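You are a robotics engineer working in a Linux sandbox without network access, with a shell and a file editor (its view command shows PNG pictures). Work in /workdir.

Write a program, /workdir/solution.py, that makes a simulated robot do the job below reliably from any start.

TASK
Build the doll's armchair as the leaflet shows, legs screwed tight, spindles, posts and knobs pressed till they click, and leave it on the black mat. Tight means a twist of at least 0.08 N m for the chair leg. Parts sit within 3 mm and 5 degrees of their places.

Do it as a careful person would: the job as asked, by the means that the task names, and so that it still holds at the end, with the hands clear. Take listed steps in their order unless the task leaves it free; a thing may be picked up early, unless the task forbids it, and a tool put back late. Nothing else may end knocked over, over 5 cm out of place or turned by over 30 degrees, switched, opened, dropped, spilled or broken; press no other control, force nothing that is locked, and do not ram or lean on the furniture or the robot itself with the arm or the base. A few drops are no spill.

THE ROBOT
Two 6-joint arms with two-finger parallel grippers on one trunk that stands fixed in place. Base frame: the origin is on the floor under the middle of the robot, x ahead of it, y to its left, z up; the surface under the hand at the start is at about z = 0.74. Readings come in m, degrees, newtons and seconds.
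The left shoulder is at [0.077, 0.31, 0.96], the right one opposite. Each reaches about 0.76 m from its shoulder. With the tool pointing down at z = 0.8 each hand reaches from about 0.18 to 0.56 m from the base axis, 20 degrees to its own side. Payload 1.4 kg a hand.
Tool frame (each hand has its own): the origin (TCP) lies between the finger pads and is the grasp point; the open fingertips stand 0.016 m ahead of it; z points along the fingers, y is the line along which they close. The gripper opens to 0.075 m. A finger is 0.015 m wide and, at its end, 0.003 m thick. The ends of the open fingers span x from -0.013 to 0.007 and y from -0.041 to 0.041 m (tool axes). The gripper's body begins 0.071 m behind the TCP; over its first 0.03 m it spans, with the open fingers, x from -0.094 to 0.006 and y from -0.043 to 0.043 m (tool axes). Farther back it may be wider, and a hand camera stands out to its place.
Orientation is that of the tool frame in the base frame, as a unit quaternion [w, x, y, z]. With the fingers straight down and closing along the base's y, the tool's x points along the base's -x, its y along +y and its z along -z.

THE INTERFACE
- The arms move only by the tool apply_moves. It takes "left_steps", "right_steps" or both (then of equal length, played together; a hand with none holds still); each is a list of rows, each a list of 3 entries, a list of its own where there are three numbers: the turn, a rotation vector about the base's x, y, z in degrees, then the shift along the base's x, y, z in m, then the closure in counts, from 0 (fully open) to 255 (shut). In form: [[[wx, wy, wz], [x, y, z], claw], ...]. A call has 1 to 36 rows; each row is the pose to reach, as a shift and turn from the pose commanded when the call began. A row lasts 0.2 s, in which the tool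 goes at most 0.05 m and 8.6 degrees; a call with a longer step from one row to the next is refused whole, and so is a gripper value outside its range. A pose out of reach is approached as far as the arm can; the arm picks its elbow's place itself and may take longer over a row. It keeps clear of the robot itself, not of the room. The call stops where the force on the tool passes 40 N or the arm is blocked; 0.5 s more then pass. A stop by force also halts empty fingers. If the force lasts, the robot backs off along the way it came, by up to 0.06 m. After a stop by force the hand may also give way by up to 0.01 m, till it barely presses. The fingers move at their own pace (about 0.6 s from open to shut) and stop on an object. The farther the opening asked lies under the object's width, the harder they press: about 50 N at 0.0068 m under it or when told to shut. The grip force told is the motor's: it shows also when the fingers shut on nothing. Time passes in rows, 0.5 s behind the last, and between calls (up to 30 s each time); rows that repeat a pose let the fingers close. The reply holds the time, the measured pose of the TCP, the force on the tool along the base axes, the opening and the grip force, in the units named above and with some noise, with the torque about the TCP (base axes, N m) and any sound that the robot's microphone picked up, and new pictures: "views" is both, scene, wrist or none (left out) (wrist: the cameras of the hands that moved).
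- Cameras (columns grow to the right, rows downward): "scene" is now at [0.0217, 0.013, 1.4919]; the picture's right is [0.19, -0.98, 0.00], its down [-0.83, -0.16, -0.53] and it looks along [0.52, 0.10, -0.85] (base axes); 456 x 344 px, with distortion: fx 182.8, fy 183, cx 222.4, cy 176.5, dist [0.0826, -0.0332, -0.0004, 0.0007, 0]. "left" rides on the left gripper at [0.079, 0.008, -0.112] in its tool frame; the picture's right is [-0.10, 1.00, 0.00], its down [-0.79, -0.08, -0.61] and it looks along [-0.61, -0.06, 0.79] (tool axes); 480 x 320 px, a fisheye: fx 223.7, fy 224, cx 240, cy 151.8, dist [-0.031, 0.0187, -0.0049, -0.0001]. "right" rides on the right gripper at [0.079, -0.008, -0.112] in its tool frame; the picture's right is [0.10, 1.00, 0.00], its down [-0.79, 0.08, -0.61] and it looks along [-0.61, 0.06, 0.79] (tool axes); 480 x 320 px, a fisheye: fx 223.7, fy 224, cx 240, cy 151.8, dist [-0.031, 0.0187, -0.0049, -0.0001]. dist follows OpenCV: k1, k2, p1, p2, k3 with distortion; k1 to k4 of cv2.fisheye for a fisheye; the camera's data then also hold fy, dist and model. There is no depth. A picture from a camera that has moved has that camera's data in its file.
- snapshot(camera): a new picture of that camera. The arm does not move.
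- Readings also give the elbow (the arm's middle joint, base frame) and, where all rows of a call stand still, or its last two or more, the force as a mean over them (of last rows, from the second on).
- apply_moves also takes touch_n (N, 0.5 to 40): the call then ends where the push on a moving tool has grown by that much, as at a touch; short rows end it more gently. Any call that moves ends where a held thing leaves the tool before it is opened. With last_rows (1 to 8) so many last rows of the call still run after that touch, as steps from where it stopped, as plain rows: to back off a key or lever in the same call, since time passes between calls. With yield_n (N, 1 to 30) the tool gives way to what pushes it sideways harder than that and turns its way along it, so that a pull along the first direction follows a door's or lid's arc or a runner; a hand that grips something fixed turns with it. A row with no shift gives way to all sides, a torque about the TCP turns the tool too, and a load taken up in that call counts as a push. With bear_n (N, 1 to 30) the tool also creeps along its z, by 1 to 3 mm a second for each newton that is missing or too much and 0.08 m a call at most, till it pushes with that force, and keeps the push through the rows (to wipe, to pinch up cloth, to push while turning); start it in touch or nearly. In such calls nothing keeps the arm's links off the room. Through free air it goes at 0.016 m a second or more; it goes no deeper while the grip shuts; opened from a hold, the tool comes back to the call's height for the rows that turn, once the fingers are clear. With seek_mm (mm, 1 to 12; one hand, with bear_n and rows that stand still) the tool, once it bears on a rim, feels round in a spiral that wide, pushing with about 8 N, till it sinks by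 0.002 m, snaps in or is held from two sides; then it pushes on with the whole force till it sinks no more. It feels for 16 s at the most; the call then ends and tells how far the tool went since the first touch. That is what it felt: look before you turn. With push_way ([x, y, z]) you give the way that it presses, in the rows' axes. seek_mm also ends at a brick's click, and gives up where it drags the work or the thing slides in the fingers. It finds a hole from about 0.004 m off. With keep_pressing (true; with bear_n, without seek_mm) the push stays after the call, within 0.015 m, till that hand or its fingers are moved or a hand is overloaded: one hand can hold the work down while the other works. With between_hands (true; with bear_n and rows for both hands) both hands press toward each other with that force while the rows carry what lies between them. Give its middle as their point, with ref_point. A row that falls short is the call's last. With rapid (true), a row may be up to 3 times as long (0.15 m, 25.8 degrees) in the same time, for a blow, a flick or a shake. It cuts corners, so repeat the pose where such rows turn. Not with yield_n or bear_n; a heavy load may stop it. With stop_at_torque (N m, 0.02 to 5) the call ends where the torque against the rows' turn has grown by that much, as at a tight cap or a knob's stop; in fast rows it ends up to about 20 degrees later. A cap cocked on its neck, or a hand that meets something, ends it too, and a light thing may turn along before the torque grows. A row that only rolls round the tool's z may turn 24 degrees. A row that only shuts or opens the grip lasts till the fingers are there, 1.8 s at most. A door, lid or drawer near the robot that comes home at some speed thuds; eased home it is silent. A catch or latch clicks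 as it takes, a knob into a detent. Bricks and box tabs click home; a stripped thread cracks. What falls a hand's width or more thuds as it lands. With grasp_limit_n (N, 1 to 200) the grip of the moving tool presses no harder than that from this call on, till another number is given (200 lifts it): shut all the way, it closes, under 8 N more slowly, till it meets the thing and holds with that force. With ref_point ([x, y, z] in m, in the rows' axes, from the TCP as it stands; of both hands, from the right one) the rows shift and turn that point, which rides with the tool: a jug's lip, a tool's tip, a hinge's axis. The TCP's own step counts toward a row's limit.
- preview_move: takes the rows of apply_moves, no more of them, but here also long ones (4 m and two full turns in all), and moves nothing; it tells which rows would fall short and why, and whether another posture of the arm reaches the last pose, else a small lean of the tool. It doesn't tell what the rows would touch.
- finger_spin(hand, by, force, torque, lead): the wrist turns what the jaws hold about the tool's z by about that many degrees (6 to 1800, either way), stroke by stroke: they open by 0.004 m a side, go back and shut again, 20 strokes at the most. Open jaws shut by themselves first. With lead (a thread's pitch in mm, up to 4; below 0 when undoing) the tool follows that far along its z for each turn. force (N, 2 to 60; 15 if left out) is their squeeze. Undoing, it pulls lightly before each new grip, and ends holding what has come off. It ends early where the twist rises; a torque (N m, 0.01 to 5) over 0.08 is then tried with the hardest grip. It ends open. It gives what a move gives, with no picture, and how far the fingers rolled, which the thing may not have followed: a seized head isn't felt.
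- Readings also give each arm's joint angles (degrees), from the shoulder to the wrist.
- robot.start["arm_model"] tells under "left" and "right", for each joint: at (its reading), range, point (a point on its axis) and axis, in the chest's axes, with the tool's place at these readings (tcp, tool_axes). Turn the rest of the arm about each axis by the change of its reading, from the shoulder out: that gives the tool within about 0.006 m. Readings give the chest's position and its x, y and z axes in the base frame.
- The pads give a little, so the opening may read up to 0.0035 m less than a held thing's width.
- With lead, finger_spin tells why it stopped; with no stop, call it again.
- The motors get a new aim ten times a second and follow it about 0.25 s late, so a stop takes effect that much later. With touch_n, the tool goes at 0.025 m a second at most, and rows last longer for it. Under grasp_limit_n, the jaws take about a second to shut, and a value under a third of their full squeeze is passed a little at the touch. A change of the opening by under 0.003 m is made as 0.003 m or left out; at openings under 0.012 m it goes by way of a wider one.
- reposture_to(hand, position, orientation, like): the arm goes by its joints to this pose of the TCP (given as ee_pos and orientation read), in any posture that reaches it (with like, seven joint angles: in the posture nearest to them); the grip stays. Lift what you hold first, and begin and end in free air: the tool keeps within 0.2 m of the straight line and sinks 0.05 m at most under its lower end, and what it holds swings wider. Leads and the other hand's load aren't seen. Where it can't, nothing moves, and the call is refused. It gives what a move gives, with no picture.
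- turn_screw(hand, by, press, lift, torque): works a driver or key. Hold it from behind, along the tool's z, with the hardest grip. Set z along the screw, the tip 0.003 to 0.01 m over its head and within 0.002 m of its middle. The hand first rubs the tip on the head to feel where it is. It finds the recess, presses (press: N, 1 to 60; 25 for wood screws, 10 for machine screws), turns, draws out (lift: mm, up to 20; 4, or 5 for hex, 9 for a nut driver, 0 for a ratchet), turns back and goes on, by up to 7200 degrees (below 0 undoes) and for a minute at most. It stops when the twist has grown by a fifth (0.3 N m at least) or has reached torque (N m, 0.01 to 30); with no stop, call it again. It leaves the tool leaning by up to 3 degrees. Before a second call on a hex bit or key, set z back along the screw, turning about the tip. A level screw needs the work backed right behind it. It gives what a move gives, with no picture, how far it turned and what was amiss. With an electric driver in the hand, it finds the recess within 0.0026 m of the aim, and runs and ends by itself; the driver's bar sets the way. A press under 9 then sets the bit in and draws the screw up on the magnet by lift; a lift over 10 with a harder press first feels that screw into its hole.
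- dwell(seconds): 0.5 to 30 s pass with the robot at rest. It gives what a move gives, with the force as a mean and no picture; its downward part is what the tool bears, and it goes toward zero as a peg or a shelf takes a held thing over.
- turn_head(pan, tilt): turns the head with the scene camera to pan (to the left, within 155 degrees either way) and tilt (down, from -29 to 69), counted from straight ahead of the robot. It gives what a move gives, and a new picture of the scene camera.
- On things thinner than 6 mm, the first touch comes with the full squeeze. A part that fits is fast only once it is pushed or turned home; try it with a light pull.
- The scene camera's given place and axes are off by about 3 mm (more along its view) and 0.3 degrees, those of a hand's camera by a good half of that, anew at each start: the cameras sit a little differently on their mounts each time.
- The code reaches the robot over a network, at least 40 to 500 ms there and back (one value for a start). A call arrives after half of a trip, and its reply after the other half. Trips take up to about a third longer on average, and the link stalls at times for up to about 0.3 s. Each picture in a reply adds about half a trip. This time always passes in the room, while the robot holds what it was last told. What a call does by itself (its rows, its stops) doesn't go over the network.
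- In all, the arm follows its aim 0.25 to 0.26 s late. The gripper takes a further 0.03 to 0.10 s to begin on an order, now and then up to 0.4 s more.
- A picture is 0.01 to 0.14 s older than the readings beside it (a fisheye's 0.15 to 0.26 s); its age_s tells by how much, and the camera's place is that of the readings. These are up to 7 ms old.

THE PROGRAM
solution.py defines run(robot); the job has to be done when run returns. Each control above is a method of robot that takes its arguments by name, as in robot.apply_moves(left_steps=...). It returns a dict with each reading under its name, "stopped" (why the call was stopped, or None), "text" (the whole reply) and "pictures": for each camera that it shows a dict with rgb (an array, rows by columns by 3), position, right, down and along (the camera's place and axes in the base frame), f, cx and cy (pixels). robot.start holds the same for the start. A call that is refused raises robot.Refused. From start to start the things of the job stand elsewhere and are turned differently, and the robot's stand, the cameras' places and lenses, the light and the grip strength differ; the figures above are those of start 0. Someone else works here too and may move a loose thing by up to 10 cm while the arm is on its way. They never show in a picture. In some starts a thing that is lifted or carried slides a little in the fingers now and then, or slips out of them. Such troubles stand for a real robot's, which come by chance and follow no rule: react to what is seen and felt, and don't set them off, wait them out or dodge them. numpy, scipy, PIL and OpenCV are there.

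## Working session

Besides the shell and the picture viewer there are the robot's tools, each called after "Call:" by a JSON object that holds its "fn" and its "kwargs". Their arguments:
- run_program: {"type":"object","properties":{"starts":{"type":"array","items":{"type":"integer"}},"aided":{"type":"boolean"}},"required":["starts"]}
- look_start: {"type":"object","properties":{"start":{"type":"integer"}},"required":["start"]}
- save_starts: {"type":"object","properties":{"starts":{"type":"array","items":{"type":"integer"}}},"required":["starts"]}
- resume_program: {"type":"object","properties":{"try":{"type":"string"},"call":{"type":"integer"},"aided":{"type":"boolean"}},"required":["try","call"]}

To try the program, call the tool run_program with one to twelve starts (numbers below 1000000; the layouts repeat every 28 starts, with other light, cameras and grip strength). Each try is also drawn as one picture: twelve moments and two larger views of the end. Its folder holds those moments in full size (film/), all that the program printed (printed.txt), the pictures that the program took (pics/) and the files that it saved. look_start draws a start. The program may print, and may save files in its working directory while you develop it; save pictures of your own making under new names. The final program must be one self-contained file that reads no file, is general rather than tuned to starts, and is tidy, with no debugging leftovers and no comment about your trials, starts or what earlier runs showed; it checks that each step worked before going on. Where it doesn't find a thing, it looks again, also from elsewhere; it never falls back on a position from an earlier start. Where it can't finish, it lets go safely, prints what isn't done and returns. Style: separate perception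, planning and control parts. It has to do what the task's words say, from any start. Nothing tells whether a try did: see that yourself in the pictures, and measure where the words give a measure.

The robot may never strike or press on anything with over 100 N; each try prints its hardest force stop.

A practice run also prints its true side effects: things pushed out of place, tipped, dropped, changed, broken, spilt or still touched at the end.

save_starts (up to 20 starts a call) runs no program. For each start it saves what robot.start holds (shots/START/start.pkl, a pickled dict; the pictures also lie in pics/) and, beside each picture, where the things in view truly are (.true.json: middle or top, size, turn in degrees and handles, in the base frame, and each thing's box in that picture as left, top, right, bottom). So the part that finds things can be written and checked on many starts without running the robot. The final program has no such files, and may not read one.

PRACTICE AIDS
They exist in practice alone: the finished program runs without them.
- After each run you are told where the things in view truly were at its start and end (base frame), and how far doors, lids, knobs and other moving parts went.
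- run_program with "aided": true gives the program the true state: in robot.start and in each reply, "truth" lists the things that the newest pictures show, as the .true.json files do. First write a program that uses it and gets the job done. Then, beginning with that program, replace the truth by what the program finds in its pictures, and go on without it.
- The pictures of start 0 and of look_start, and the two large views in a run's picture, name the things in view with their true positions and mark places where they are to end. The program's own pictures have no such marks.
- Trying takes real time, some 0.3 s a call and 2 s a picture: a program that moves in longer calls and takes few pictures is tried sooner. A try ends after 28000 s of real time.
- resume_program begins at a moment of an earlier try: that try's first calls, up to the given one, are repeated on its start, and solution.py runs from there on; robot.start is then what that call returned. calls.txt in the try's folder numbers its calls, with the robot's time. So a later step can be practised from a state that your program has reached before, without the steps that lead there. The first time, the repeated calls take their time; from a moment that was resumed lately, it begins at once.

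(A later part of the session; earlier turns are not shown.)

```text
start 22: the program ran to its end; ended at 1330 s after 506 calls; force stops 0; side effects: none; picture: runs/013_start22/film.png
truly, at the start (base frame, m): black mat top [0.38, 0.088, 0.742], turned -90.0 degrees; chair seat middle [0.359, 0.1, 0.757], turned 83.0 degrees; chair arm middle [0.384, 0.318, 0.747], turned 20.0 degrees; chair arm middle [0.686, 0.436, 0.747], turned 146.0 degrees; crest rail middle [0.262, -0.139, 0.753], turned -76.0 degrees; chair leg middle [0.49, 0.427, 0.796], turned 90.0 degrees; chair leg middle [0.49, 0.371, 0.796], turned 90.0 degrees; chair leg middle [0.49, 0.315, 0.796], turned 90.0 degrees; chair leg middle [0.49, 0.259, 0.796], turned 90.0 degrees; dark back spindle middle [0.38, -0.101, 0.826], turned -90.0 degrees; dark back spindle middle [0.38, -0.147, 0.826], turned -90.0 degrees; dark back spindle middle [0.38, -0.193, 0.826], turned -90.0 degrees; tall back post middle [0.49, -0.196, 0.84], turned -90.0 degrees; tall back post middle [0.49, -0.244, 0.84], turned -90.0 degrees; short arm post middle [0.49, -0.1, 0.789], turned -90.0 degrees; short arm post middle [0.49, -0.148, 0.789], turned -90.0 degrees
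truly, at the end (base frame, m): black mat top [0.38, 0.088, 0.742], turned -90.0 degrees; chair seat middle [0.361, 0.107, 0.757], turned 34.0 degrees; chair arm middle [0.384, 0.318, 0.747], turned 20.0 degrees; chair arm middle [0.686, 0.436, 0.747], turned 146.0 degrees; crest rail middle [0.262, -0.139, 0.753], turned -76.0 degrees; chair leg middle [0.277, 0.116, 0.81], turned 5.0 degrees; chair leg middle [0.383, 0.189, 0.81], turned 109.0 degrees; chair leg middle [0.447, 0.094, 0.81], turned 94.0 degrees; chair leg middle [0.341, 0.022, 0.81], turned 64.0 degrees; dark back spindle middle [0.38, -0.101, 0.826], turned -90.0 degrees; dark back spindle middle [0.38, -0.147, 0.826], turned -90.0 degrees; dark back spindle middle [0.38, -0.193, 0.826], turned -90.0 degrees; tall back post middle [0.49, -0.196, 0.84], turned -90.0 degrees; tall back post middle [0.49, -0.244, 0.84], turned -90.0 degrees; short arm post middle [0.49, -0.1, 0.789], turned -90.0 degrees; short arm post middle [0.49, -0.148, 0.789], turned -90.0 degrees
 lag [-0.8  0.8 -0.8  0.1  0.6  1.5] F [-0.4  1.9  5.6] M [-0.31  0.07  0.23] w 21.6 miss [-0.1 -0.2 -0.6] [0.1 0.4 1.1]
[486 1120s w1922] look 0.83/1190 | l  r[ 0.07  0.01 -0.04] t[-0.1  0.3  0.3] | seat 0.69 r[-0.05 -0.03 -3.94] t[-4.6 -3.6  0. ]
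[487 1122s w1926] left [0.2779 0.117  0.8196] q [-39.  24. 115.  43.   3. -17.] lag [-0.9  0.9 -1.   0.4  0.4  2. ] F [-1.7  2.1  4.5] M [-0.14  0.    0.27] w 21.4 miss [ 0.7 -0.3 -1. ] [0.  0.  1.7]
[488 1122s w1928] look 0.87/1057 | l  r[-0.04  0.01 -0.12] t[-0.3  0.3  0.2] | seat 0.80 r[ 0.    0.   -3.97] t[-4.6 -3.9  0.1]
[489 1124s w1932] left [0.279  0.1174 0.8197] q [-40.  24. 114.  43.   3.  -7.] lag [-1.   1.  -0.9  0.5 -0.1  2.3] F [-0.5  2.4  3.5] M [-0.04  0.02  0.35] w 21.4 miss [ 1.5 -0.2 -0.7] [-0.  -0.1  2.2]
[490 1124s w1934] look 0.87/839 | l  r[ 0.09 -0.19 -0.05] t[-0.4 -0.2  0.5] | seat 0.81 r[-0.03 -0.01  2.07] t[ 2.5  1.6 -0. ]
[492 1130s w1939] left [0.2789 0.117  0.8873] q [-40.  17. 107.  57.   3.  -5.] lag [-0.1 -0.2 -1.   0.4 -0.2  0.2] F [ 0.4  0.2 -1.5] M [-0.02  0.    0.  ] w 39.6 miss [ 0.2 -0.4  0.5] [-0.1 -0.1 -0.4]
[492 1130s w1939] ##  screwed 1104.0 seat loose [0.363 0.109 0.751] x-55 z[-0.  0. -1.]
[492 1130s w1939] CHECKPOINT ## mounted leg
Trouble: no way to turn the chair over
[494 1136s w2009] ## TROUBLE no way to turn the chair over plan_laying < turn_upright < persist
Trouble: no way to turn the chair over
[496 1168s w2085] ## TROUBLE no way to turn the chair over plan_laying < turn_upright < persist
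Trouble: no way to turn the chair over
[498 1200s w2154] ## TROUBLE no way to turn the chair over plan_laying < turn_upright < persist
Trouble: no way to turn the chair over
[500 1233s w2237] ## TROUBLE no way to turn the chair over plan_laying < turn_upright < persist
Trouble: no way to turn the chair over
[502 1265s w2313] ## TROUBLE no way to turn the chair over plan_laying < turn_upright < persist
Trouble: no way to turn the chair over
[504 1297s w2389] ## FAILED Traceback (most recent call last):
  File "solution.py", line 2667, in run
    body(job)
    ~~~~^^^^^
  File "solution.py", line 2686, in body
    job.persist(job.turn_upright)
    ~~~~~~~~~~~^^^^^^^^^^^^^^^^^^
  File "solution.py", line 2387, in persist
    raise Stuck(str(trouble))
<run_path>.Stuck: no way to turn the chair over

[506 1330s w2418] ## undone ['3 x spindle', '2 x tall post', '2 x short post', '2 x arm', '1 x crest', '2 x knob', 'standing the chair on the mat']
[506 1330s w2418] ## END cpu 337

start 25: the program ran to its end; ended at 937 s after 416 calls; force stops 0; side effects: none; picture: runs/013_start25/film.png
truly, at the start (base frame, m): black mat top [0.33, 0.138, 0.742], turned -90.0 degrees; chair seat middle [0.311, 0.142, 0.757], turned 83.0 degrees; chair arm middle [0.318, 0.426, 0.747], turned -56.0 degrees; chair arm middle [0.57, 0.482, 0.747], turned -21.0 degrees; crest rail middle [0.291, -0.262, 0.753], turned -22.0 degrees; chair leg middle [0.44, 0.477, 0.796], turned 90.0 degrees; chair leg middle [0.44, 0.421, 0.796], turned 90.0 degrees; chair leg middle [0.44, 0.365, 0.796], turned 90.0 degrees; chair leg middle [0.44, 0.309, 0.796], turned 90.0 degrees; dark back spindle middle [0.33, -0.052, 0.826], turned -90.0 degrees; dark back spindle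 middle [0.33, -0.097, 0.826], turned -90.0 degrees; dark back spindle middle [0.33, -0.143, 0.826], turned -90.0 degrees; tall back post middle [0.44, -0.146, 0.84], turned -90.0 degrees; tall back post middle [0.44, -0.195, 0.84], turned -90.0 degrees; short arm post middle [0.44, -0.05, 0.789], turned -90.0 degrees; short arm post middle [0.44, -0.098, 0.789], turned -90.0 degrees
truly, at the end (base frame, m): black mat top [0.33, 0.138, 0.742], turned -90.0 degrees; chair seat middle [0.311, 0.142, 0.757], turned 83.0 degrees; chair arm middle [0.248, 0.377, 0.747], turned -56.0 degrees; chair arm middle [0.57, 0.482, 0.747], turned -21.0 degrees; crest rail middle [0.291, -0.262, 0.753], turned -22.0 degrees; chair leg middle [0.44, 0.477, 0.796], turned 90.0 degrees; chair leg middle [0.44, 0.421, 0.796], turned 90.0 degrees; chair leg middle [0.44, 0.365, 0.796], turned 90.0 degrees; chair leg middle [0.44, 0.309, 0.796], turned 90.0 degrees; dark back spindle middle [0.33, -0.052, 0.826], turned -90.0 degrees; dark back spindle middle [0.33, -0.097, 0.826], turned -90.0 degrees; dark back spindle middle [0.33, -0.143, 0.826], turned -90.0 degrees; tall back post middle [0.44, -0.146, 0.84], turned -90.0 degrees; tall back post middle [0.44, -0.195, 0.84], turned -90.0 degrees; short arm post middle [0.44, -0.05, 0.789], turned -90.0 degrees; short arm post middle [0.44, -0.098, 0.789], turned -90.0 degrees
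9] False knob
[382 856s w1296] look 0.91/854 | r  r[0.21 0.28 0.22] t[ 1.  -0.1  0. ]
[384 859s w1300] look 0.89/863 | l  r[0.04 0.07 0.15] t[ 0.6 -0.9 -0. ]
[386 864s w1308] look 0.86/270 | l  r[ 0.36 -0.06  0.23] t[-0.1 -0.4 -1.2]
[386 864s w1308] ##  inspect [0.541 0.466 0.749] False knob
[388 869s w1315] look 0.79/679 | l  r[0.13 0.13 0.15] t[-0.1 -1.  -0.7]
[390 873s w1321] look 0.82/773 | l  r[-0.25  0.28  0.15] t[-0.2 -0.   0. ]
[390 873s w1321] ##  inspect [ 0.434 -0.025  0.749] False knob
[392 880s w1330] look 0.84/364 | l  r[ 0.1  -0.2   0.01] t[-0.1  0.2 -0.1]
[394 886s w1339] look 0.83/479 | l  r[-0.12  0.04  0.08] t[-0.5  0.2  0.5]
[394 886s w1339] ##  inspect [0.523 0.451 0.749] False knob
[396 891s w1346] look 0.79/636 | l  r[ 0.03  0.14 -0.32] t[ 2.   1.8 -1.5]
[396 891s w1346] ##  inspect [0.546 0.496 0.749] False knob
[398 894s w1351] look 0.86/621 | r  r[-0.2  -0.12  0.09] t[-0.2  1.  -0.4]
[400 898s w1357] look 0.88/525 | l  r[0.12 0.   0.  ] t[ 0.1 -0.   0.4]
[402 902s w1363] look 0.74/460 | l  r[-0.07 -0.02 -0.16] t[-0.6 -0.2  0. ]
[402 902s w1363] ##  inspect [0.535 0.415 0.749] False knob
[404 907s w1370] look 0.76/481 | l  r[-0.08 -0.15 -0.03] t[-0.3 -0.7 -0.3]
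[406 913s w1378] look 0.80/651 | l  r[-0.13  0.04 -0.03] t[0.2 0.4 0.2]
[406 913s w1378] ##  inspect [0.557 0.5   0.749] False knob
[408 918s w1385] look 0.84/906 | l  r[ 0.21 -0.05  0.07] t[ 0.4  0.1 -0.4]
[408 918s w1385] identify 0.60 knob loose [0.416 0.294 0.749] x93 z[-0.06  1.    0.  ]
[408 918s w1385] ##  inspect [0.408 0.302 0.749] False knob
[410 921s w1390] look 0.79/984 | l  r[ 0.05 -0.13  0.14] t[-0.2  0.1  0.3]
[410 921s w1391] identify 0.41 knob loose [0.417 0.43  0.749] x88 z[0.04 1.   0.  ]
[410 921s w1391] ##  inspect [0.409 0.424 0.749] False knob
[412 926s w1398] look 0.81/301 | l  r[-0.16 -0.04  0.02] t[-0.3  0.   0.2]
Trouble: the knob is not found
[412 926s w1398] ## FAILED Traceback (most recent call last):
  File "solution.py", line 2666, in run
    job.get_ready(); checkpoint(job, '## ready')
    ~~~~~~~~~~~~~^^
  File "solution.py", line 2483, in get_ready
    self.persist(self.finder.find_loose_parts)
    ~~~~~~~~~~~~^^^^^^^^^^^^^^^^^^^^^^^^^^^^^^
  File "solution.py", line 2387, in persist
    raise Stuck(str(trouble))
<run_path>.Stuck: the knob is not found

[416 937s w1409] ## undone ['4 x leg', '3 x spindle', '2 x tall post', '2 x short post', '2 x arm', '1 x crest', '2 x knob', 'standing the chair on the mat']
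[416 937s w1409] ## END cpu 132
```

```bash
cd /workdir; cat /tmp/mon.txt 2>/dev/null | tail -5; wc -l src/*.py exp.py; ls runs; cat tools/build.sh; cat /tmp/mockall.txt | cut -c1-200 | tail -60
```

```text
    2 root      20   0       0      0      0 S   0.0   0.0   0:00.01 kthreadd
    3 root      20   0       0      0      0 S   0.0   0.0   0:00.00 pool_work+
    4 root       0 -20       0      0      0 I   0.0   0.0   0:00.00 kworker/R+
    5 root       0 -20       0      0      0 I   0.0   0.0   0:00.00 kworker/R+
13
   355 src/a_geometry.py
   127 src/b1_models.py
    76 src/b2_kinematics.py
   296 src/c_vision.py
   331 src/d_world.py
   131 src/e_planning.py
   363 src/f_grasping.py
   192 src/g_control.py
   133 src/h1_skills.py
   147 src/h2_finding.py
   210 src/h3_fitting.py
   161 src/i_job.py
    96 exp.py
  2618 total
002_start1
004_start0
005_start0
006_start0
006_start14
006_start3
006_start9
007_start3
008_start3
009_start3
010_start3
011_start11
011_start17
011_start3
012_start17
013_start0
013_start1
013_start12
013_start14
013_start19
013_start21
013_start22
013_start25
013_start4
013_start5
013_start7
013_start8
#!/bin/bash
# build.sh [experiment.py [checkpoint.pkl]]
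cd /workdir
if [ -z "$1" ]; then cat src/*.py > solution.py; else
{ cat src/*.py tools/dbg.py; if [ -n "$2" ]; then echo "STATE='$(base64 -w0 $2)'"; else echo "STATE=None"; fi; cat $1; } > solution.py; fi
python3 -m py_compile solution.py && echo built
      1 Giving up: no way to take hold of the arm
      1 Not done: 2 x arm, 1 x crest, 2 x knob
      1 start 9: robot 1336s calls 579 pics 173 cpu 69 takes 13 true mounted 11 yaw
      6 Trouble: no way to turn the chair over
      1 Giving up: no way to turn the chair over
      1 Not done: 3 x spindle, 2 x tall post, 2 x short post, 2 x arm, 1 x crest, 2 x knob, standing the chair on the mat
      1 start 10: robot 799s calls 335 pics 102 cpu 506 takes 4 true mounted 4 yaw
      1 MOCK: touch left finger - leg
      6 Trouble: no good grip on the crest
      1 Giving up: no good grip on the crest
      1 Not done: 1 x crest, 2 x knob
      1 start 12: robot 2024s calls 974 pics 262 cpu 115 takes 40 true mounted 13 yaw
      6 Trouble: no way to turn the chair over
      1 Giving up: no way to turn the chair over
      1 Not done: 3 x spindle, 2 x tall post, 2 x short post, 2 x arm, 1 x crest, 2 x knob, standing the chair on the mat
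      1 start 13: robot 793s calls 331 pics 102 cpu 209 takes 4 true mounted 4 yaw
      1 MOCK: touch left finger - leg
      1 start 14: robot 1620s calls 728 pics 211 cpu 188 takes 21 true mounted 16 yaw
      1 MOCK: touch left finger - leg
      6 Trouble: no free way for the right hand
      1 Giving up: no free way for the right hand
      1 Not done: 1 x crest, 2 x knob
      1 start 15: robot 1483s calls 663 pics 192 cpu 196 takes 18 true mounted 13 yaw
      1 MOCK: touch left finger - leg
      1 start 16: robot 1676s calls 759 pics 221 cpu 185 takes 22 true mounted 16 yaw
      6 Trouble: no way to turn the chair over
      1 Giving up: no way to turn the chair over
      1 Not done: 3 x spindle, 2 x tall post, 2 x short post, 2 x arm, 1 x crest, 2 x knob, standing the chair on the mat
      1 start 18: robot 799s calls 333 pics 102 cpu 381 takes 4 true mounted 4 yaw
      6 Trouble: no way to turn the chair over
      1 Giving up: no way to turn the chair over
      1 Not done: 3 x spindle, 2 x tall post, 2 x short post, 2 x arm, 1 x crest, 2 x knob, standing the chair on the mat
      1 start 19: robot 804s calls 334 pics 100 cpu 190 takes 4 true mounted 4 yaw
      1 MOCK: touch left finger - leg
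      1 start 20: robot 1618s calls 733 pics 212 cpu 125 takes 21 true mounted 16 yaw
      1 MOCK: touch left finger - leg
      1 start 21: robot 1615s calls 725 pics 215 cpu 126 takes 21 true mounted 16 yaw
      6 Trouble: no way to turn the chair over
      1 Giving up: no way to turn the chair over
      1 Not done: 3 x spindle, 2 x tall post, 2 x short post, 2 x arm, 1 x crest, 2 x knob, standing the chair on the mat
      1 start 22: robot 810s calls 332 pics 102 cpu 318 takes 4 true mounted 4 yaw
      1 MOCK: touch left finger - leg
      6 Trouble: no way to take hold of the arm
      1 Giving up: no way to take hold of the arm
      1 Not done: 2 x arm, 1 x crest, 2 x knob
      1 start 23: robot 1281s calls 564 pics 168 cpu 45 takes 13 true mounted 11 yaw
      6 Trouble: no way to turn the chair over
      1 Giving up: no way to turn the chair over
      1 Not done: 3 x spindle, 2 x tall post, 2 x short post, 2 x arm, 1 x crest, 2 x knob, standing the chair on the mat
      1 start 24: robot 817s calls 342 pics 104 cpu 253 takes 4 true mounted 4 yaw
      1 MOCK: touch left finger - leg
      6 Trouble: no way to take hold of the knob
      1 Giving up: no way to take hold of the knob
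      1 Not done: 2 x knob
      1 start 26: robot 1495s calls 667 pics 194 cpu 80 takes 18 true mounted 14 yaw
      1 MOCK: touch left finger - leg
      6 Trouble: the chair cannot be stood up
      1 Giving up: the chair cannot be stood up
      1 Not done: 3 x spindle, 2 x tall post, 2 x short post, 2 x arm, 1 x crest, 2 x knob, standing the chair on the mat
      1 start 27: robot 946s calls 372 pics 117 cpu 31 takes 5 true mounted 4 yaw
```

```bash
cd /workdir; cat src/a_geometry.py src/b1_models.py
```

```text
import contextlib
import itertools
import math
from functools import cached_property
from typing import NamedTuple

import cv2
import numpy as np
from scipy.ndimage import gaussian_filter1d, maximum_filter1d
from scipy.sparse.csgraph import dijkstra
from scipy.spatial import ConvexHull
from scipy.spatial.transform import Rotation


# ======================================================================================
# Geometry: poses are 4 x 4 matrices, lengths are metres, angles are degrees.
# ======================================================================================

def vec(*values):
    return np.array(values[0] if len(values) == 1 else values, float)


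def unit(v):
    return v / (np.linalg.norm(v, axis=-1, keepdims=True) + 1e-12)


def length(v):
    return float(np.linalg.norm(v))


def wrap(angle, period=360.0):
    return (angle + period / 2) % period - period / 2


def pose(position=(0, 0, 0), rotation=None):
    out = np.eye(4)
    out[:3, 3] = position
    if rotation is not None:
        out[:3, :3] = rotation
    return out


def shift(x=0.0, y=0.0, z=0.0):
    return pose((x, y, z))


def rotation_of(rotvec):
    return cv2.Rodrigues(np.radians(vec(rotvec)))[0]


def rotvec_of(rotation):
    return np.degrees(Rotation.from_matrix(rotation).as_rotvec())


def turn(x=0.0, y=0.0, z=0.0):
    return pose(rotation=rotation_of((x, y, z)))


def turn_about(point, rotvec):
    return pose(point) @ turn(*rotvec) @ pose(-vec(point))


def inverse(T):
    return np.linalg.inv(T)


def carry(T, points):
    """Points moved by a pose, or by each of a stack of poses."""
    return np.asarray(points, float) @ T[..., :3, :3].swapaxes(-1, -2) + (T[:3, 3] if T.ndim == 2 else T[..., None, :3, 3])


def origin(T):
    return T[..., :3, 3].copy()


def heading(direction):
    return math.degrees(math.atan2(direction[1], direction[0]))


def angle_between(a, b):
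    return math.degrees(math.acos(np.clip(unit(a) @ unit(b), -1, 1)))


def swing(a, b):
    """The shortest rotation vector that turns direction a into direction b."""
    return unit(np.cross(a, b)) * angle_between(a, b)


def blend(A, B, share):
    rotvec = rotvec_of(B[:3, :3] @ A[:3, :3].T)
    return pose(origin(A) + share * (origin(B) - origin(A)), rotation_of(share * rotvec) @ A[:3, :3])


def gap(A, B):
    """Distance and angle between two poses."""
    return length(origin(A) - origin(B)), length(rotvec_of(B[:3, :3] @ A[:3, :3].T))


def twist_of(T):
    return np.r_[np.radians(rotvec_of(T[:3, :3])), T[:3, 3]]


def pose_of(twist):
    return pose(twist[3:], rotation_of(np.degrees(twist[:3])))


def spread(tilt=0.0, yaw=0.0, xy=0.0, z=0.0):
    """Square root of a pose covariance, in the pose's own axes."""
    return np.diag(np.r_[np.radians([tilt, tilt, yaw]), xy, xy, z])


def seen_from(T, doubt):
    """The root of a pose covariance, carried from a frame's axes over to those of a pose T in that frame."""
    back = T[:3, :3].T
    return np.block([[back, np.zeros((3, 3))], [back @ np.cross(np.eye(3), origin(T)).T, back]]) @ doubt


class Frame:
    """An uncertain pose, given relative to a parent frame or to the robot's base."""

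    def __init__(self, local, doubt=None, parent=None):
        self.local, self.doubt, self.parent = local, doubt, parent

    @property
    def T(self):
        return self.local if self.parent is None else self.parent.T @ self.local

    @property
    def position(self):
        return origin(self.T)

    def lineage(self):
        return [self] + (self.parent.lineage() if self.parent else [])

    def attach(self, parent):
        T = self.T
        self.parent, self.local = parent, T if parent is None else inverse(parent.T) @ T


class Solid:
    """A convex solid, given by its corners."""

    def __init__(self, corners, material=None):
        self.corners, self.material = vec(corners), material
        self.hull = ConvexHull(self.corners)
        self.planes = np.unique(self.hull.equations.round(7), axis=0)
        self.centre = (self.corners.min(0) + self.corners.max(0)) / 2
        self.radius = np.linalg.norm(self.corners - self.centre, axis=1).max()

    def range_along(self, eye, rays):
        """Distance from the eye at which each ray enters the solid; infinite if it misses."""
        height = self.planes[:, :3] @ eye + self.planes[:, 3]
        rate = rays @ self.planes[:, :3].T
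        crossing = -height / np.where(np.abs(rate) < 1e-9, 1e-9, rate)
        enter = np.where(rate < 0, crossing, 0).max(1)
        leave = np.where(rate >= 0, crossing, np.inf).min(1)
        return np.where(enter < leave, enter, np.inf)

    def clearance(self, points):
        return (points @ self.planes[:, :3].T + self.planes[:, 3]).max(-1)

    @cached_property
    def probes(self):
        """Balls (x, y, z, radius) that stand for the solid in tests for collisions."""
        pitch = max(0.005, self.radius / 6)
        points = [self.corners]
        for a, b, c in self.corners[self.hull.simplices]:
            n = int(2 * max(length(b - a), length(c - a)) / pitch) + 1
            points.append([a + (b - a) * i / n + (c - a) * j / n for i in range(n + 1) for j in range(n + 1 - i)])
        points = np.vstack(points)
        kept = np.unique(np.round(points / pitch), axis=0, return_index=True)[1]
        points = points[np.union1d(kept, np.arange(len(self.corners)))]
        return np.c_[points, np.zeros(len(points))]

    def outline(self, eye, pitch):
        """Points along the edges that the eye sees, about pitch radians apart, and the edges' directions."""
        seen = self.hull.equations @ np.r_[eye, 1] > 0
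        rim = zip(*np.nonzero(seen[:, None] & ~seen[self.hull.neighbors]))
        return [line_samples(*self.corners[np.delete(self.hull.simplices[face], k)], eye, pitch) for face, k in rim]


def line_samples(a, b, eye, pitch):
    count = int(length(b - a) / (pitch * min(length(a - eye), length((a + b) / 2 - eye), length(b - eye))) + 0.5)
    points = a + np.outer((np.arange(count) + 0.5) / max(count, 1), b - a)
    return points, np.tile(unit(b - a), (count, 1))


def ring_samples(centre, radius, eye, pitch):
    count = int(np.clip(2 * np.pi * radius / (0.6 * pitch * length(centre - eye)), 6, 24))
    around = np.arange(count) * 2 * np.pi / count
    outward = np.c_[np.cos(around), np.sin(around), np.zeros(count)]
    return centre + radius * outward, np.cross([0, 0, 1], outward)


def mirrored(points):
    """Points together with their images across the plane y = 0."""
    return [(p[0], side * p[1], *p[2:]) for p in points for side in (1, -1)]


def oblong(x, y):
    return mirrored([(x / 2, y / 2), (-x / 2, y / 2)])


class Board(Solid):
    """A flat convex board, in millimetres."""

    def __init__(self, plan, bottom, top, material):
        plan = vec(plan) / 1000
        plan = plan[ConvexHull(plan).vertices]
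        self.thickness = (top - bottom) / 1000
        self.faces = {side: np.c_[plan, np.full(len(plan), z / 1000)] for side, z in ((1, top), (-1, bottom))}
        super().__init__(np.vstack(list(self.faces.values())), material)

    def outline(self, eye, pitch):
        top = self.faces[1]
        walls = np.cross(np.roll(top, -1, 0) - top, [0, 0, 1])
        wall_seen = ((eye - top) * walls).sum(1) > 0
        edges = []
        for side, face in self.faces.items():
            face_seen = (eye[2] - face[0, 2]) * side > 0
            for i in range(len(face)):
                thin = self.thickness < 0.003 and (side > 0) == wall_seen[i]
                if (face_seen or wall_seen[i]) and not thin:
                    edges.append(line_samples(face[i], face[(i + 1) % len(face)], eye, pitch))
        for i in np.flatnonzero(wall_seen != np.roll(wall_seen, 1)):
            edges.append(line_samples(self.faces[-1][i], top[i], eye, pitch))
        return edges


class Turning:
    """A lathe-turned solid about a z axis; the profile lists (z, radius) in millimetres."""

    def __init__(self, profile, material, foot=(0, 0, 0)):
        self.z, self.r = vec(profile).T / 1000
        self.material, self.foot = material, vec(foot) / 1000
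        self.centre = self.foot + (0, 0, (self.z[0] + self.z[-1]) / 2)
        self.radius = math.hypot((self.z[-1] - self.z[0]) / 2, self.r.max())

    def radius_at(self, z):
        return np.interp(z, self.z, self.r, left=-1, right=-1)

    def range_along(self, eye, rays):
        eye = eye - self.foot
        level = (rays[:, :2] ** 2).sum(1) + 1e-12
        nearest = -(rays[:, :2] @ eye[:2]) / level
        climb = np.where(np.abs(rays[:, 2]) < 1e-9, 1e-9, rays[:, 2])
        ends = np.sort((self.z[[0, -1]] - eye[2]) / climb[:, None], axis=1)
        half = self.r.max() / np.sqrt(level)
        first, last = np.maximum(nearest - half, ends[:, 0]), np.minimum(nearest + half, ends[:, 1])
        ranges = first[:, None] + (last - first)[:, None] * np.linspace(0.01, 0.99, 11)
        points = eye + rays[:, None] * ranges[..., None]
        inside = np.hypot(points[..., 0], points[..., 1]) < self.radius_at(points[..., 2])
        return np.where(inside & (last > first)[:, None] & (ranges > 0), ranges, np.inf).min(1)

    def clearance(self, points):
        points = points - self.foot
        z = np.clip(points[..., 2], self.z[0], self.z[-1])
        radial = np.hypot(points[..., 0], points[..., 1]) - self.radius_at(z)
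        beyond = np.abs(points[..., 2] - z)
        return np.where(beyond > 0, np.hypot(np.maximum(radial, 0), beyond), radial)

    @cached_property
    def probes(self):
        z = np.linspace(self.z[0], self.z[-1], int((self.z[-1] - self.z[0]) / 0.004) + 2)
        radii = np.minimum(self.radius_at(z), np.minimum(z - z[0], z[-1] - z) + 0.001)
        rims = [(self.r[end] * math.cos(a), self.r[end] * math.sin(a), self.z[end], 0)
                for end in (0, -1) for a in np.arange(8) * np.pi / 4]
        return np.vstack([np.c_[0 * z, 0 * z, z, radii], rims]) + np.r_[self.foot, 0]

    def outline(self, eye, pitch):
        eye = eye - self.foot
        step = 0.7 * pitch * length(eye + self.foot - self.centre)
        z = np.arange(self.z[0] + step / 2, self.z[-1], step)
        piece = np.searchsorted(self.z, z) - 1
        slope = (np.diff(self.r) / np.maximum(np.diff(self.z), 1e-9))[piece]
        radius = self.radius_at(z)
        cosine = (radius + slope * (eye[2] - z)) / (length(eye[:2]) + 1e-9)
        on = np.abs(cosine) < 0.95
        edges = []
        for side in (1, -1):
            around = math.atan2(eye[1], eye[0]) + side * np.arccos(cosine[on])
            outward = np.c_[np.cos(around), np.sin(around), np.zeros(on.sum())]
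            edges.append((outward * radius[on, None] + np.outer(z[on], (0, 0, 1)),
                          unit(outward * slope[on, None] + (0, 0, 1))))
        for end, side in ((0, -1), (-1, 1)):
            points, tangents = ring_samples(vec(0, 0, self.z[end]), self.r[end], eye, pitch)
            face_seen = (eye[2] - self.z[end]) * side > 0
            on = (((eye - points)[:, :2] * points[:, :2]).sum(1) > 0) != face_seen
            edges.append((points[on], tangents[on]))
        return [(points + self.foot, tangents) for points, tangents in edges]


class Mark:
    """A flat patch on a face, in millimetres. It shows only from the side that its normal points to."""

    probes = np.zeros((0, 4))

    def __init__(self, centre, normal, radius, material):
        self.normal, self.radius, self.material = vec(normal), radius / 1000, material
        self.centre = (centre + 0.02 * self.normal) / 1000

    def range_along(self, eye, rays):
        ranges = (self.centre - eye) @ self.normal / np.minimum(rays @ self.normal, -1e-9)
        return np.where(self.covers(eye + rays * ranges[:, None] - self.centre) & (ranges > 0), ranges, np.inf)

    def outline(self, eye, pitch):
        return self.rim(eye, pitch) if unit(eye - self.centre) @ self.normal > 0.25 else []


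class Hole(Mark):
    """The mouth of a hole in a face that looks up (side +1) or down (side -1)."""

    def __init__(self, x, y, z, radius, side):
        super().__init__((x, y, z), (0, 0, side), radius, "hole")

    def covers(self, offsets):
        return np.linalg.norm(offsets, axis=1) < self.radius

    def rim(self, eye, pitch):
        return [ring_samples(self.centre, self.radius, eye, pitch)]


class Inlay(Mark):
    """A level strip on a face that looks along -x."""

    def __init__(self, x, z, width, height):
        super().__init__((x, 0, z), (-1, 0, 0), math.hypot(width, height) / 2, "gold")
        self.half = vec(1, width, height) / 2000

    def covers(self, offsets):
        return (np.abs(offsets) < self.half).all(1)

    def rim(self, eye, pitch):
        return [line_samples(*self.centre + self.half * [(0, -1, side), (0, 1, side)], eye, pitch) for side in (1, -1)]


class Thing(Frame):
    """A rigid thing made of solids."""

    def __init__(self, name, shapes, local, doubt=None, parent=None):
        super().__init__(local, doubt, parent)
        self.name, self.shapes = name, shapes

    @property
    def probes(self):
        return np.vstack([shape.probes for shape in self.shapes])

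    def clearance(self, points):
        points = carry(inverse(self.T), points)
        return np.min([shape.clearance(points) for shape in self.shapes if len(shape.probes)], axis=0)


def carry_probes(T, probes):
    centres = carry(T, probes[:, :3])
    return np.concatenate([centres, np.broadcast_to(probes[:, 3:], centres.shape[:-1] + (1,))], -1)


# ======================================================================================
# Models of the kit, the workplace and the hands. Shapes are in millimetres.
# Every part goes on along its own -z. The seat's origin is the middle of its top; x runs to its back.
# ======================================================================================

TABLE = 0.74
MAT_TOP = TABLE + 0.002
MAT_SIDE = 0.25
BENCH_SPAN = vec([(-0.225, -0.48), (0.48, 0.48)])

# Log ratios of red to green and of green to blue, and a quarter of the log brightness, all against the bench.
TINTS = {"bench": (0, 0, 0), "mat": (0.18, -0.22, -0.1), "border": (0.38, 0.1, 0.11), "rack": (0.41, 0.13, 0.03),
         "paper": (0.24, -0.17, 0.05), "maple": (0.36, 0.1, 0.07), "cherry": (0.63, 0.11, 0.03),
         "walnut": (0.52, 0.14, -0.11), "robot": (0.19, -0.16, -0.15), "steel": (0.23, -0.18, 0.08),
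         "gold": (0.33, -0.02, 0.2)}


def millimetres(*values):
    return vec(*values) / 1000


def through(x, y, bottom, top, radius):
    return [Hole(x, y, top, radius, 1), Hole(x, y, bottom, radius, -1)]


STUDS = mirrored([(-55.5, 64), (58.5, 64)])
SPINDLE_HOLES = [(58, 32), (58, 0), (58, -32)]
TALL_POST_HOLES = mirrored([(58, 64)])
SHORT_POST_HOLES = mirrored([(-33, 64)])
POST_FOOT = [(0, 5), (12, 5), (12.01, 9), (16, 9), (18, 8), (28, 8), (36, 9.1), (44, 8.6), (56, 6.4), (62, 8.5), (66, 9)]

SHAPES = {
    "seat": [Board(mirrored([(-75, 71.5), (-63.3, 84), (64.6, 80), (75, 69.6)]), -18, 0, "cherry")]
    + [Turning([(-29, 2), (-18, 2)], "steel", (x, y, 0)) for x, y in STUDS]
    + [Hole(x, y, 0, 4.3, 1) for x, y in SPINDLE_HOLES] + [Hole(x, y, 0, 5.3, 1) for x, y in TALL_POST_HOLES + SHORT_POST_HOLES],
    "leg": [Turning([(0, 12), (18, 11.6), (20, 11.6), (24, 6.6), (28, 9.8), (30, 10.4), (33, 6.6), (42, 9.6), (52, 11.7),
                     (60, 11.9), (72, 9.8), (83, 7.4), (86, 9.2), (100, 6.6)], "maple")],
    "spindle": [Turning([(0, 4), (12, 4.9), (22, 5.9), (28, 4.5), (45, 6.1), (60, 6.6), (72, 6.1), (90, 4.3), (97, 5.4),
                         (104, 4.5), (125, 3.8), (143, 3.3), (156, 2.8)], "walnut")],
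    "tall post": [Turning(POST_FOOT + [(66.01, 6), (146, 6), (146.01, 4), (184, 4)], "maple")],
    "short post": [Turning(POST_FOOT + [(66.01, 4), (82, 4)], "maple")],
    "arm": [Board(mirrored([(-64.6, 8), (-55.6, 15.3), (57.6, 12.6), (64.6, 7.5)]), 0, 14, "cherry")]
    + through(-41.5, 0, 0, 14, 4.3) + through(49.7, 0, 0, 14, 6.3),
    "crest": [Board(mirrored([(-10, 76.3), (-6.3, 80), (6.3, 80), (10, 76.3)]), 0, 26, "cherry")]
    + through(0, 64, 0, 26, 4.3) + through(0, -64, 0, 26, 4.3) + [Inlay(-10, 18, 90, 6)],
    "knob": [Turning([(0, 8), (3, 9.1), (7, 9.5), (11, 9.3), (15, 8.3), (19, 5.9), (24, 1.8)], "walnut"), Hole(0, 0, 0, 4.5, -1)],
}


class Seating(NamedTuple):
    """A place on the chair: what goes there, its pose when home, and the heights above that at which it may catch on a rim."""
    name: str
    pose: np.ndarray
    mouths: np.ndarray


def seatings(name, places, height, *mouths, turned=0):
    return [Seating(name, pose(millimetres(x, y, height)) @ turn(x=turned), millimetres(mouths)) for x, y in places]


LEG_SEATINGS = seatings("leg", STUDS, -18, 11, turned=180)
UPPER_SEATINGS = [seatings("spindle", SPINDLE_HOLES, -12, 12), seatings("tall post", TALL_POST_HOLES, -12, 12),
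                  seatings("short post", SHORT_POST_HOLES, -12, 12), seatings("arm", mirrored([(8.4, 64)]), 54, 118, 80, 16),
                  seatings("crest", [(58, 0)], 134, 38, 10), seatings("knob", TALL_POST_HOLES, 160, 12)]


def lying(name, foot, head):
    """The pose of a turned part that rests on its side, touching at two heights of its profile."""
    shape = SHAPES[name][0]
    (low, high), (wide, narrow) = millimetres(foot, head), shape.radius_at(millimetres(foot, head))
    return on_table(name, turn(y=90 + math.degrees(math.atan2(wide - narrow, high - low))))


def resting(balls, middle, T):
    """Something made of balls and turned like this, resting on the plane z = 0 with its middle over the origin."""
    balls = carry_probes(T, balls)
    return shift(*-carry(T, middle)[:2], -(balls[:, 2] - balls[:, 3]).min()) @ T


def on_table(name, T):
    return resting(SHAPES[name][0].probes, SHAPES[name][0].centre, T)


# The ways in which each part can lie on the bench, and how far the chair has turned over when it lies on its side.
SIDE_ANGLE = 96.0
RESTS = {"seat": [on_table("seat", turn(x=180))],
         "leg": [lying("leg", 5, 60), on_table("leg", np.eye(4))],
         "spindle": [lying("spindle", 60, 97)],
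         "tall post": [lying("tall post", 66, 146), lying("tall post", 36, 66)],
         "short post": [lying("short post", 16, 66)],
         "arm": [on_table("arm", np.eye(4)), on_table("arm", turn(x=90))],
         "crest": [on_table("crest", turn(y=angle)) for angle in (0, 90, -90, 180)],
         "knob": [lying("knob", 6, 9), on_table("knob", np.eye(4))]}

# A rack: its middle from the mat's middle, its size, the height of the rods' feet, their pitch, and the rods.
RACKS = [((110, 256), (52, 221, 28), 6, 56, ["leg"] * 4),
         ((0, -235), (36, 128, 20), 8, 46, ["spindle"] * 3),
         ((110, -260), (44, 188, 20), 8, 48, ["tall post"] * 2 + ["short post"] * 2)]

MAT = [Board(oblong(250, 250), 0, 2, "mat")]
BENCH = [Board(mirrored([(-210.5, 464.5), (465, 464.5)]), -1, 0, "bench")]
BENCH_BORDER = [Board(mirrored([(-225, 480), (480, 480)]), -30, -0.2, "border")]
NEIGHBOURS = [Board([(x, side * y) for x in (-300, 700) for y in (545, 1000)], -30, 30, None) for side in (1, -1)]
LEAFLET = [Solid(millimetres(mirrored([(0, 212, 0), (152, 212, 263), (170, 212, 0)])), "paper")]
PEDESTAL = [Board(mirrored([(-70, 405), (157, 405)]), 600, 893, "robot"), Turning([(893, 40), (1450, 25)], "robot", (-40, 0, 0))]


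def finger_shapes(side):
    """One finger, in the tool's axes, with its pad in the plane y = 0."""
    knuckle = [(5, -0.5, -8), (5, 6.9, -8), (-22, -0.5, -8), (-22, 6.9, -8)]
    root = [(x, y, -50.7) for x in (5, -65) for y in (3.3, 24.5)]
    tip = [(x, y, 16) for x in (5, -5.3) for y in (0, 2.9)] + [(-13.3, 0, 7.7), (-13.3, 3.9, 7.7)]
    carrier = [(x, y, z) for x in (5, -90) for y in (3.3, 25) for z in (-58, -71)]
    return [Solid(millimetres(corners) * (1, side, 1), "robot") for corners in (tip + knuckle, knuckle + root, root + carrier)]


FINGERS = {side: finger_shapes(side) for side in (1, -1)}
HOUSING = [Board(mirrored([(-94, 43), (6, 43)]), -92, -63, "robot"), Turning([(-200, 30), (-92, 30)], "robot", (-44, 0, 0))]
CAMERA = [Board(mirrored([(64, 22), (98, 22)]), -135, -100, "robot"), Board(mirrored([(-20, 12), (64, 12)]), -135, -112, "robot")]

# The arm's links: the number of the joint that carries each, its place there, and its shapes.
LINKS = [(1, np.eye(4), [Turning([(-40, 42), (305, 42)], "robot")]),
         (2, shift(z=0.06) @ turn(y=90), [Turning([(-45, 48), (30, 48), (50, 33), (210, 33), (220, 42), (285, 42)], "robot")]),
         (3, shift(z=0.025) @ turn(y=90), [Turning([(0, 40), (74, 40)], "robot")]),
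         (3, shift(0.074), [Turning([(-35, 36), (100, 38)], "robot")])]
```

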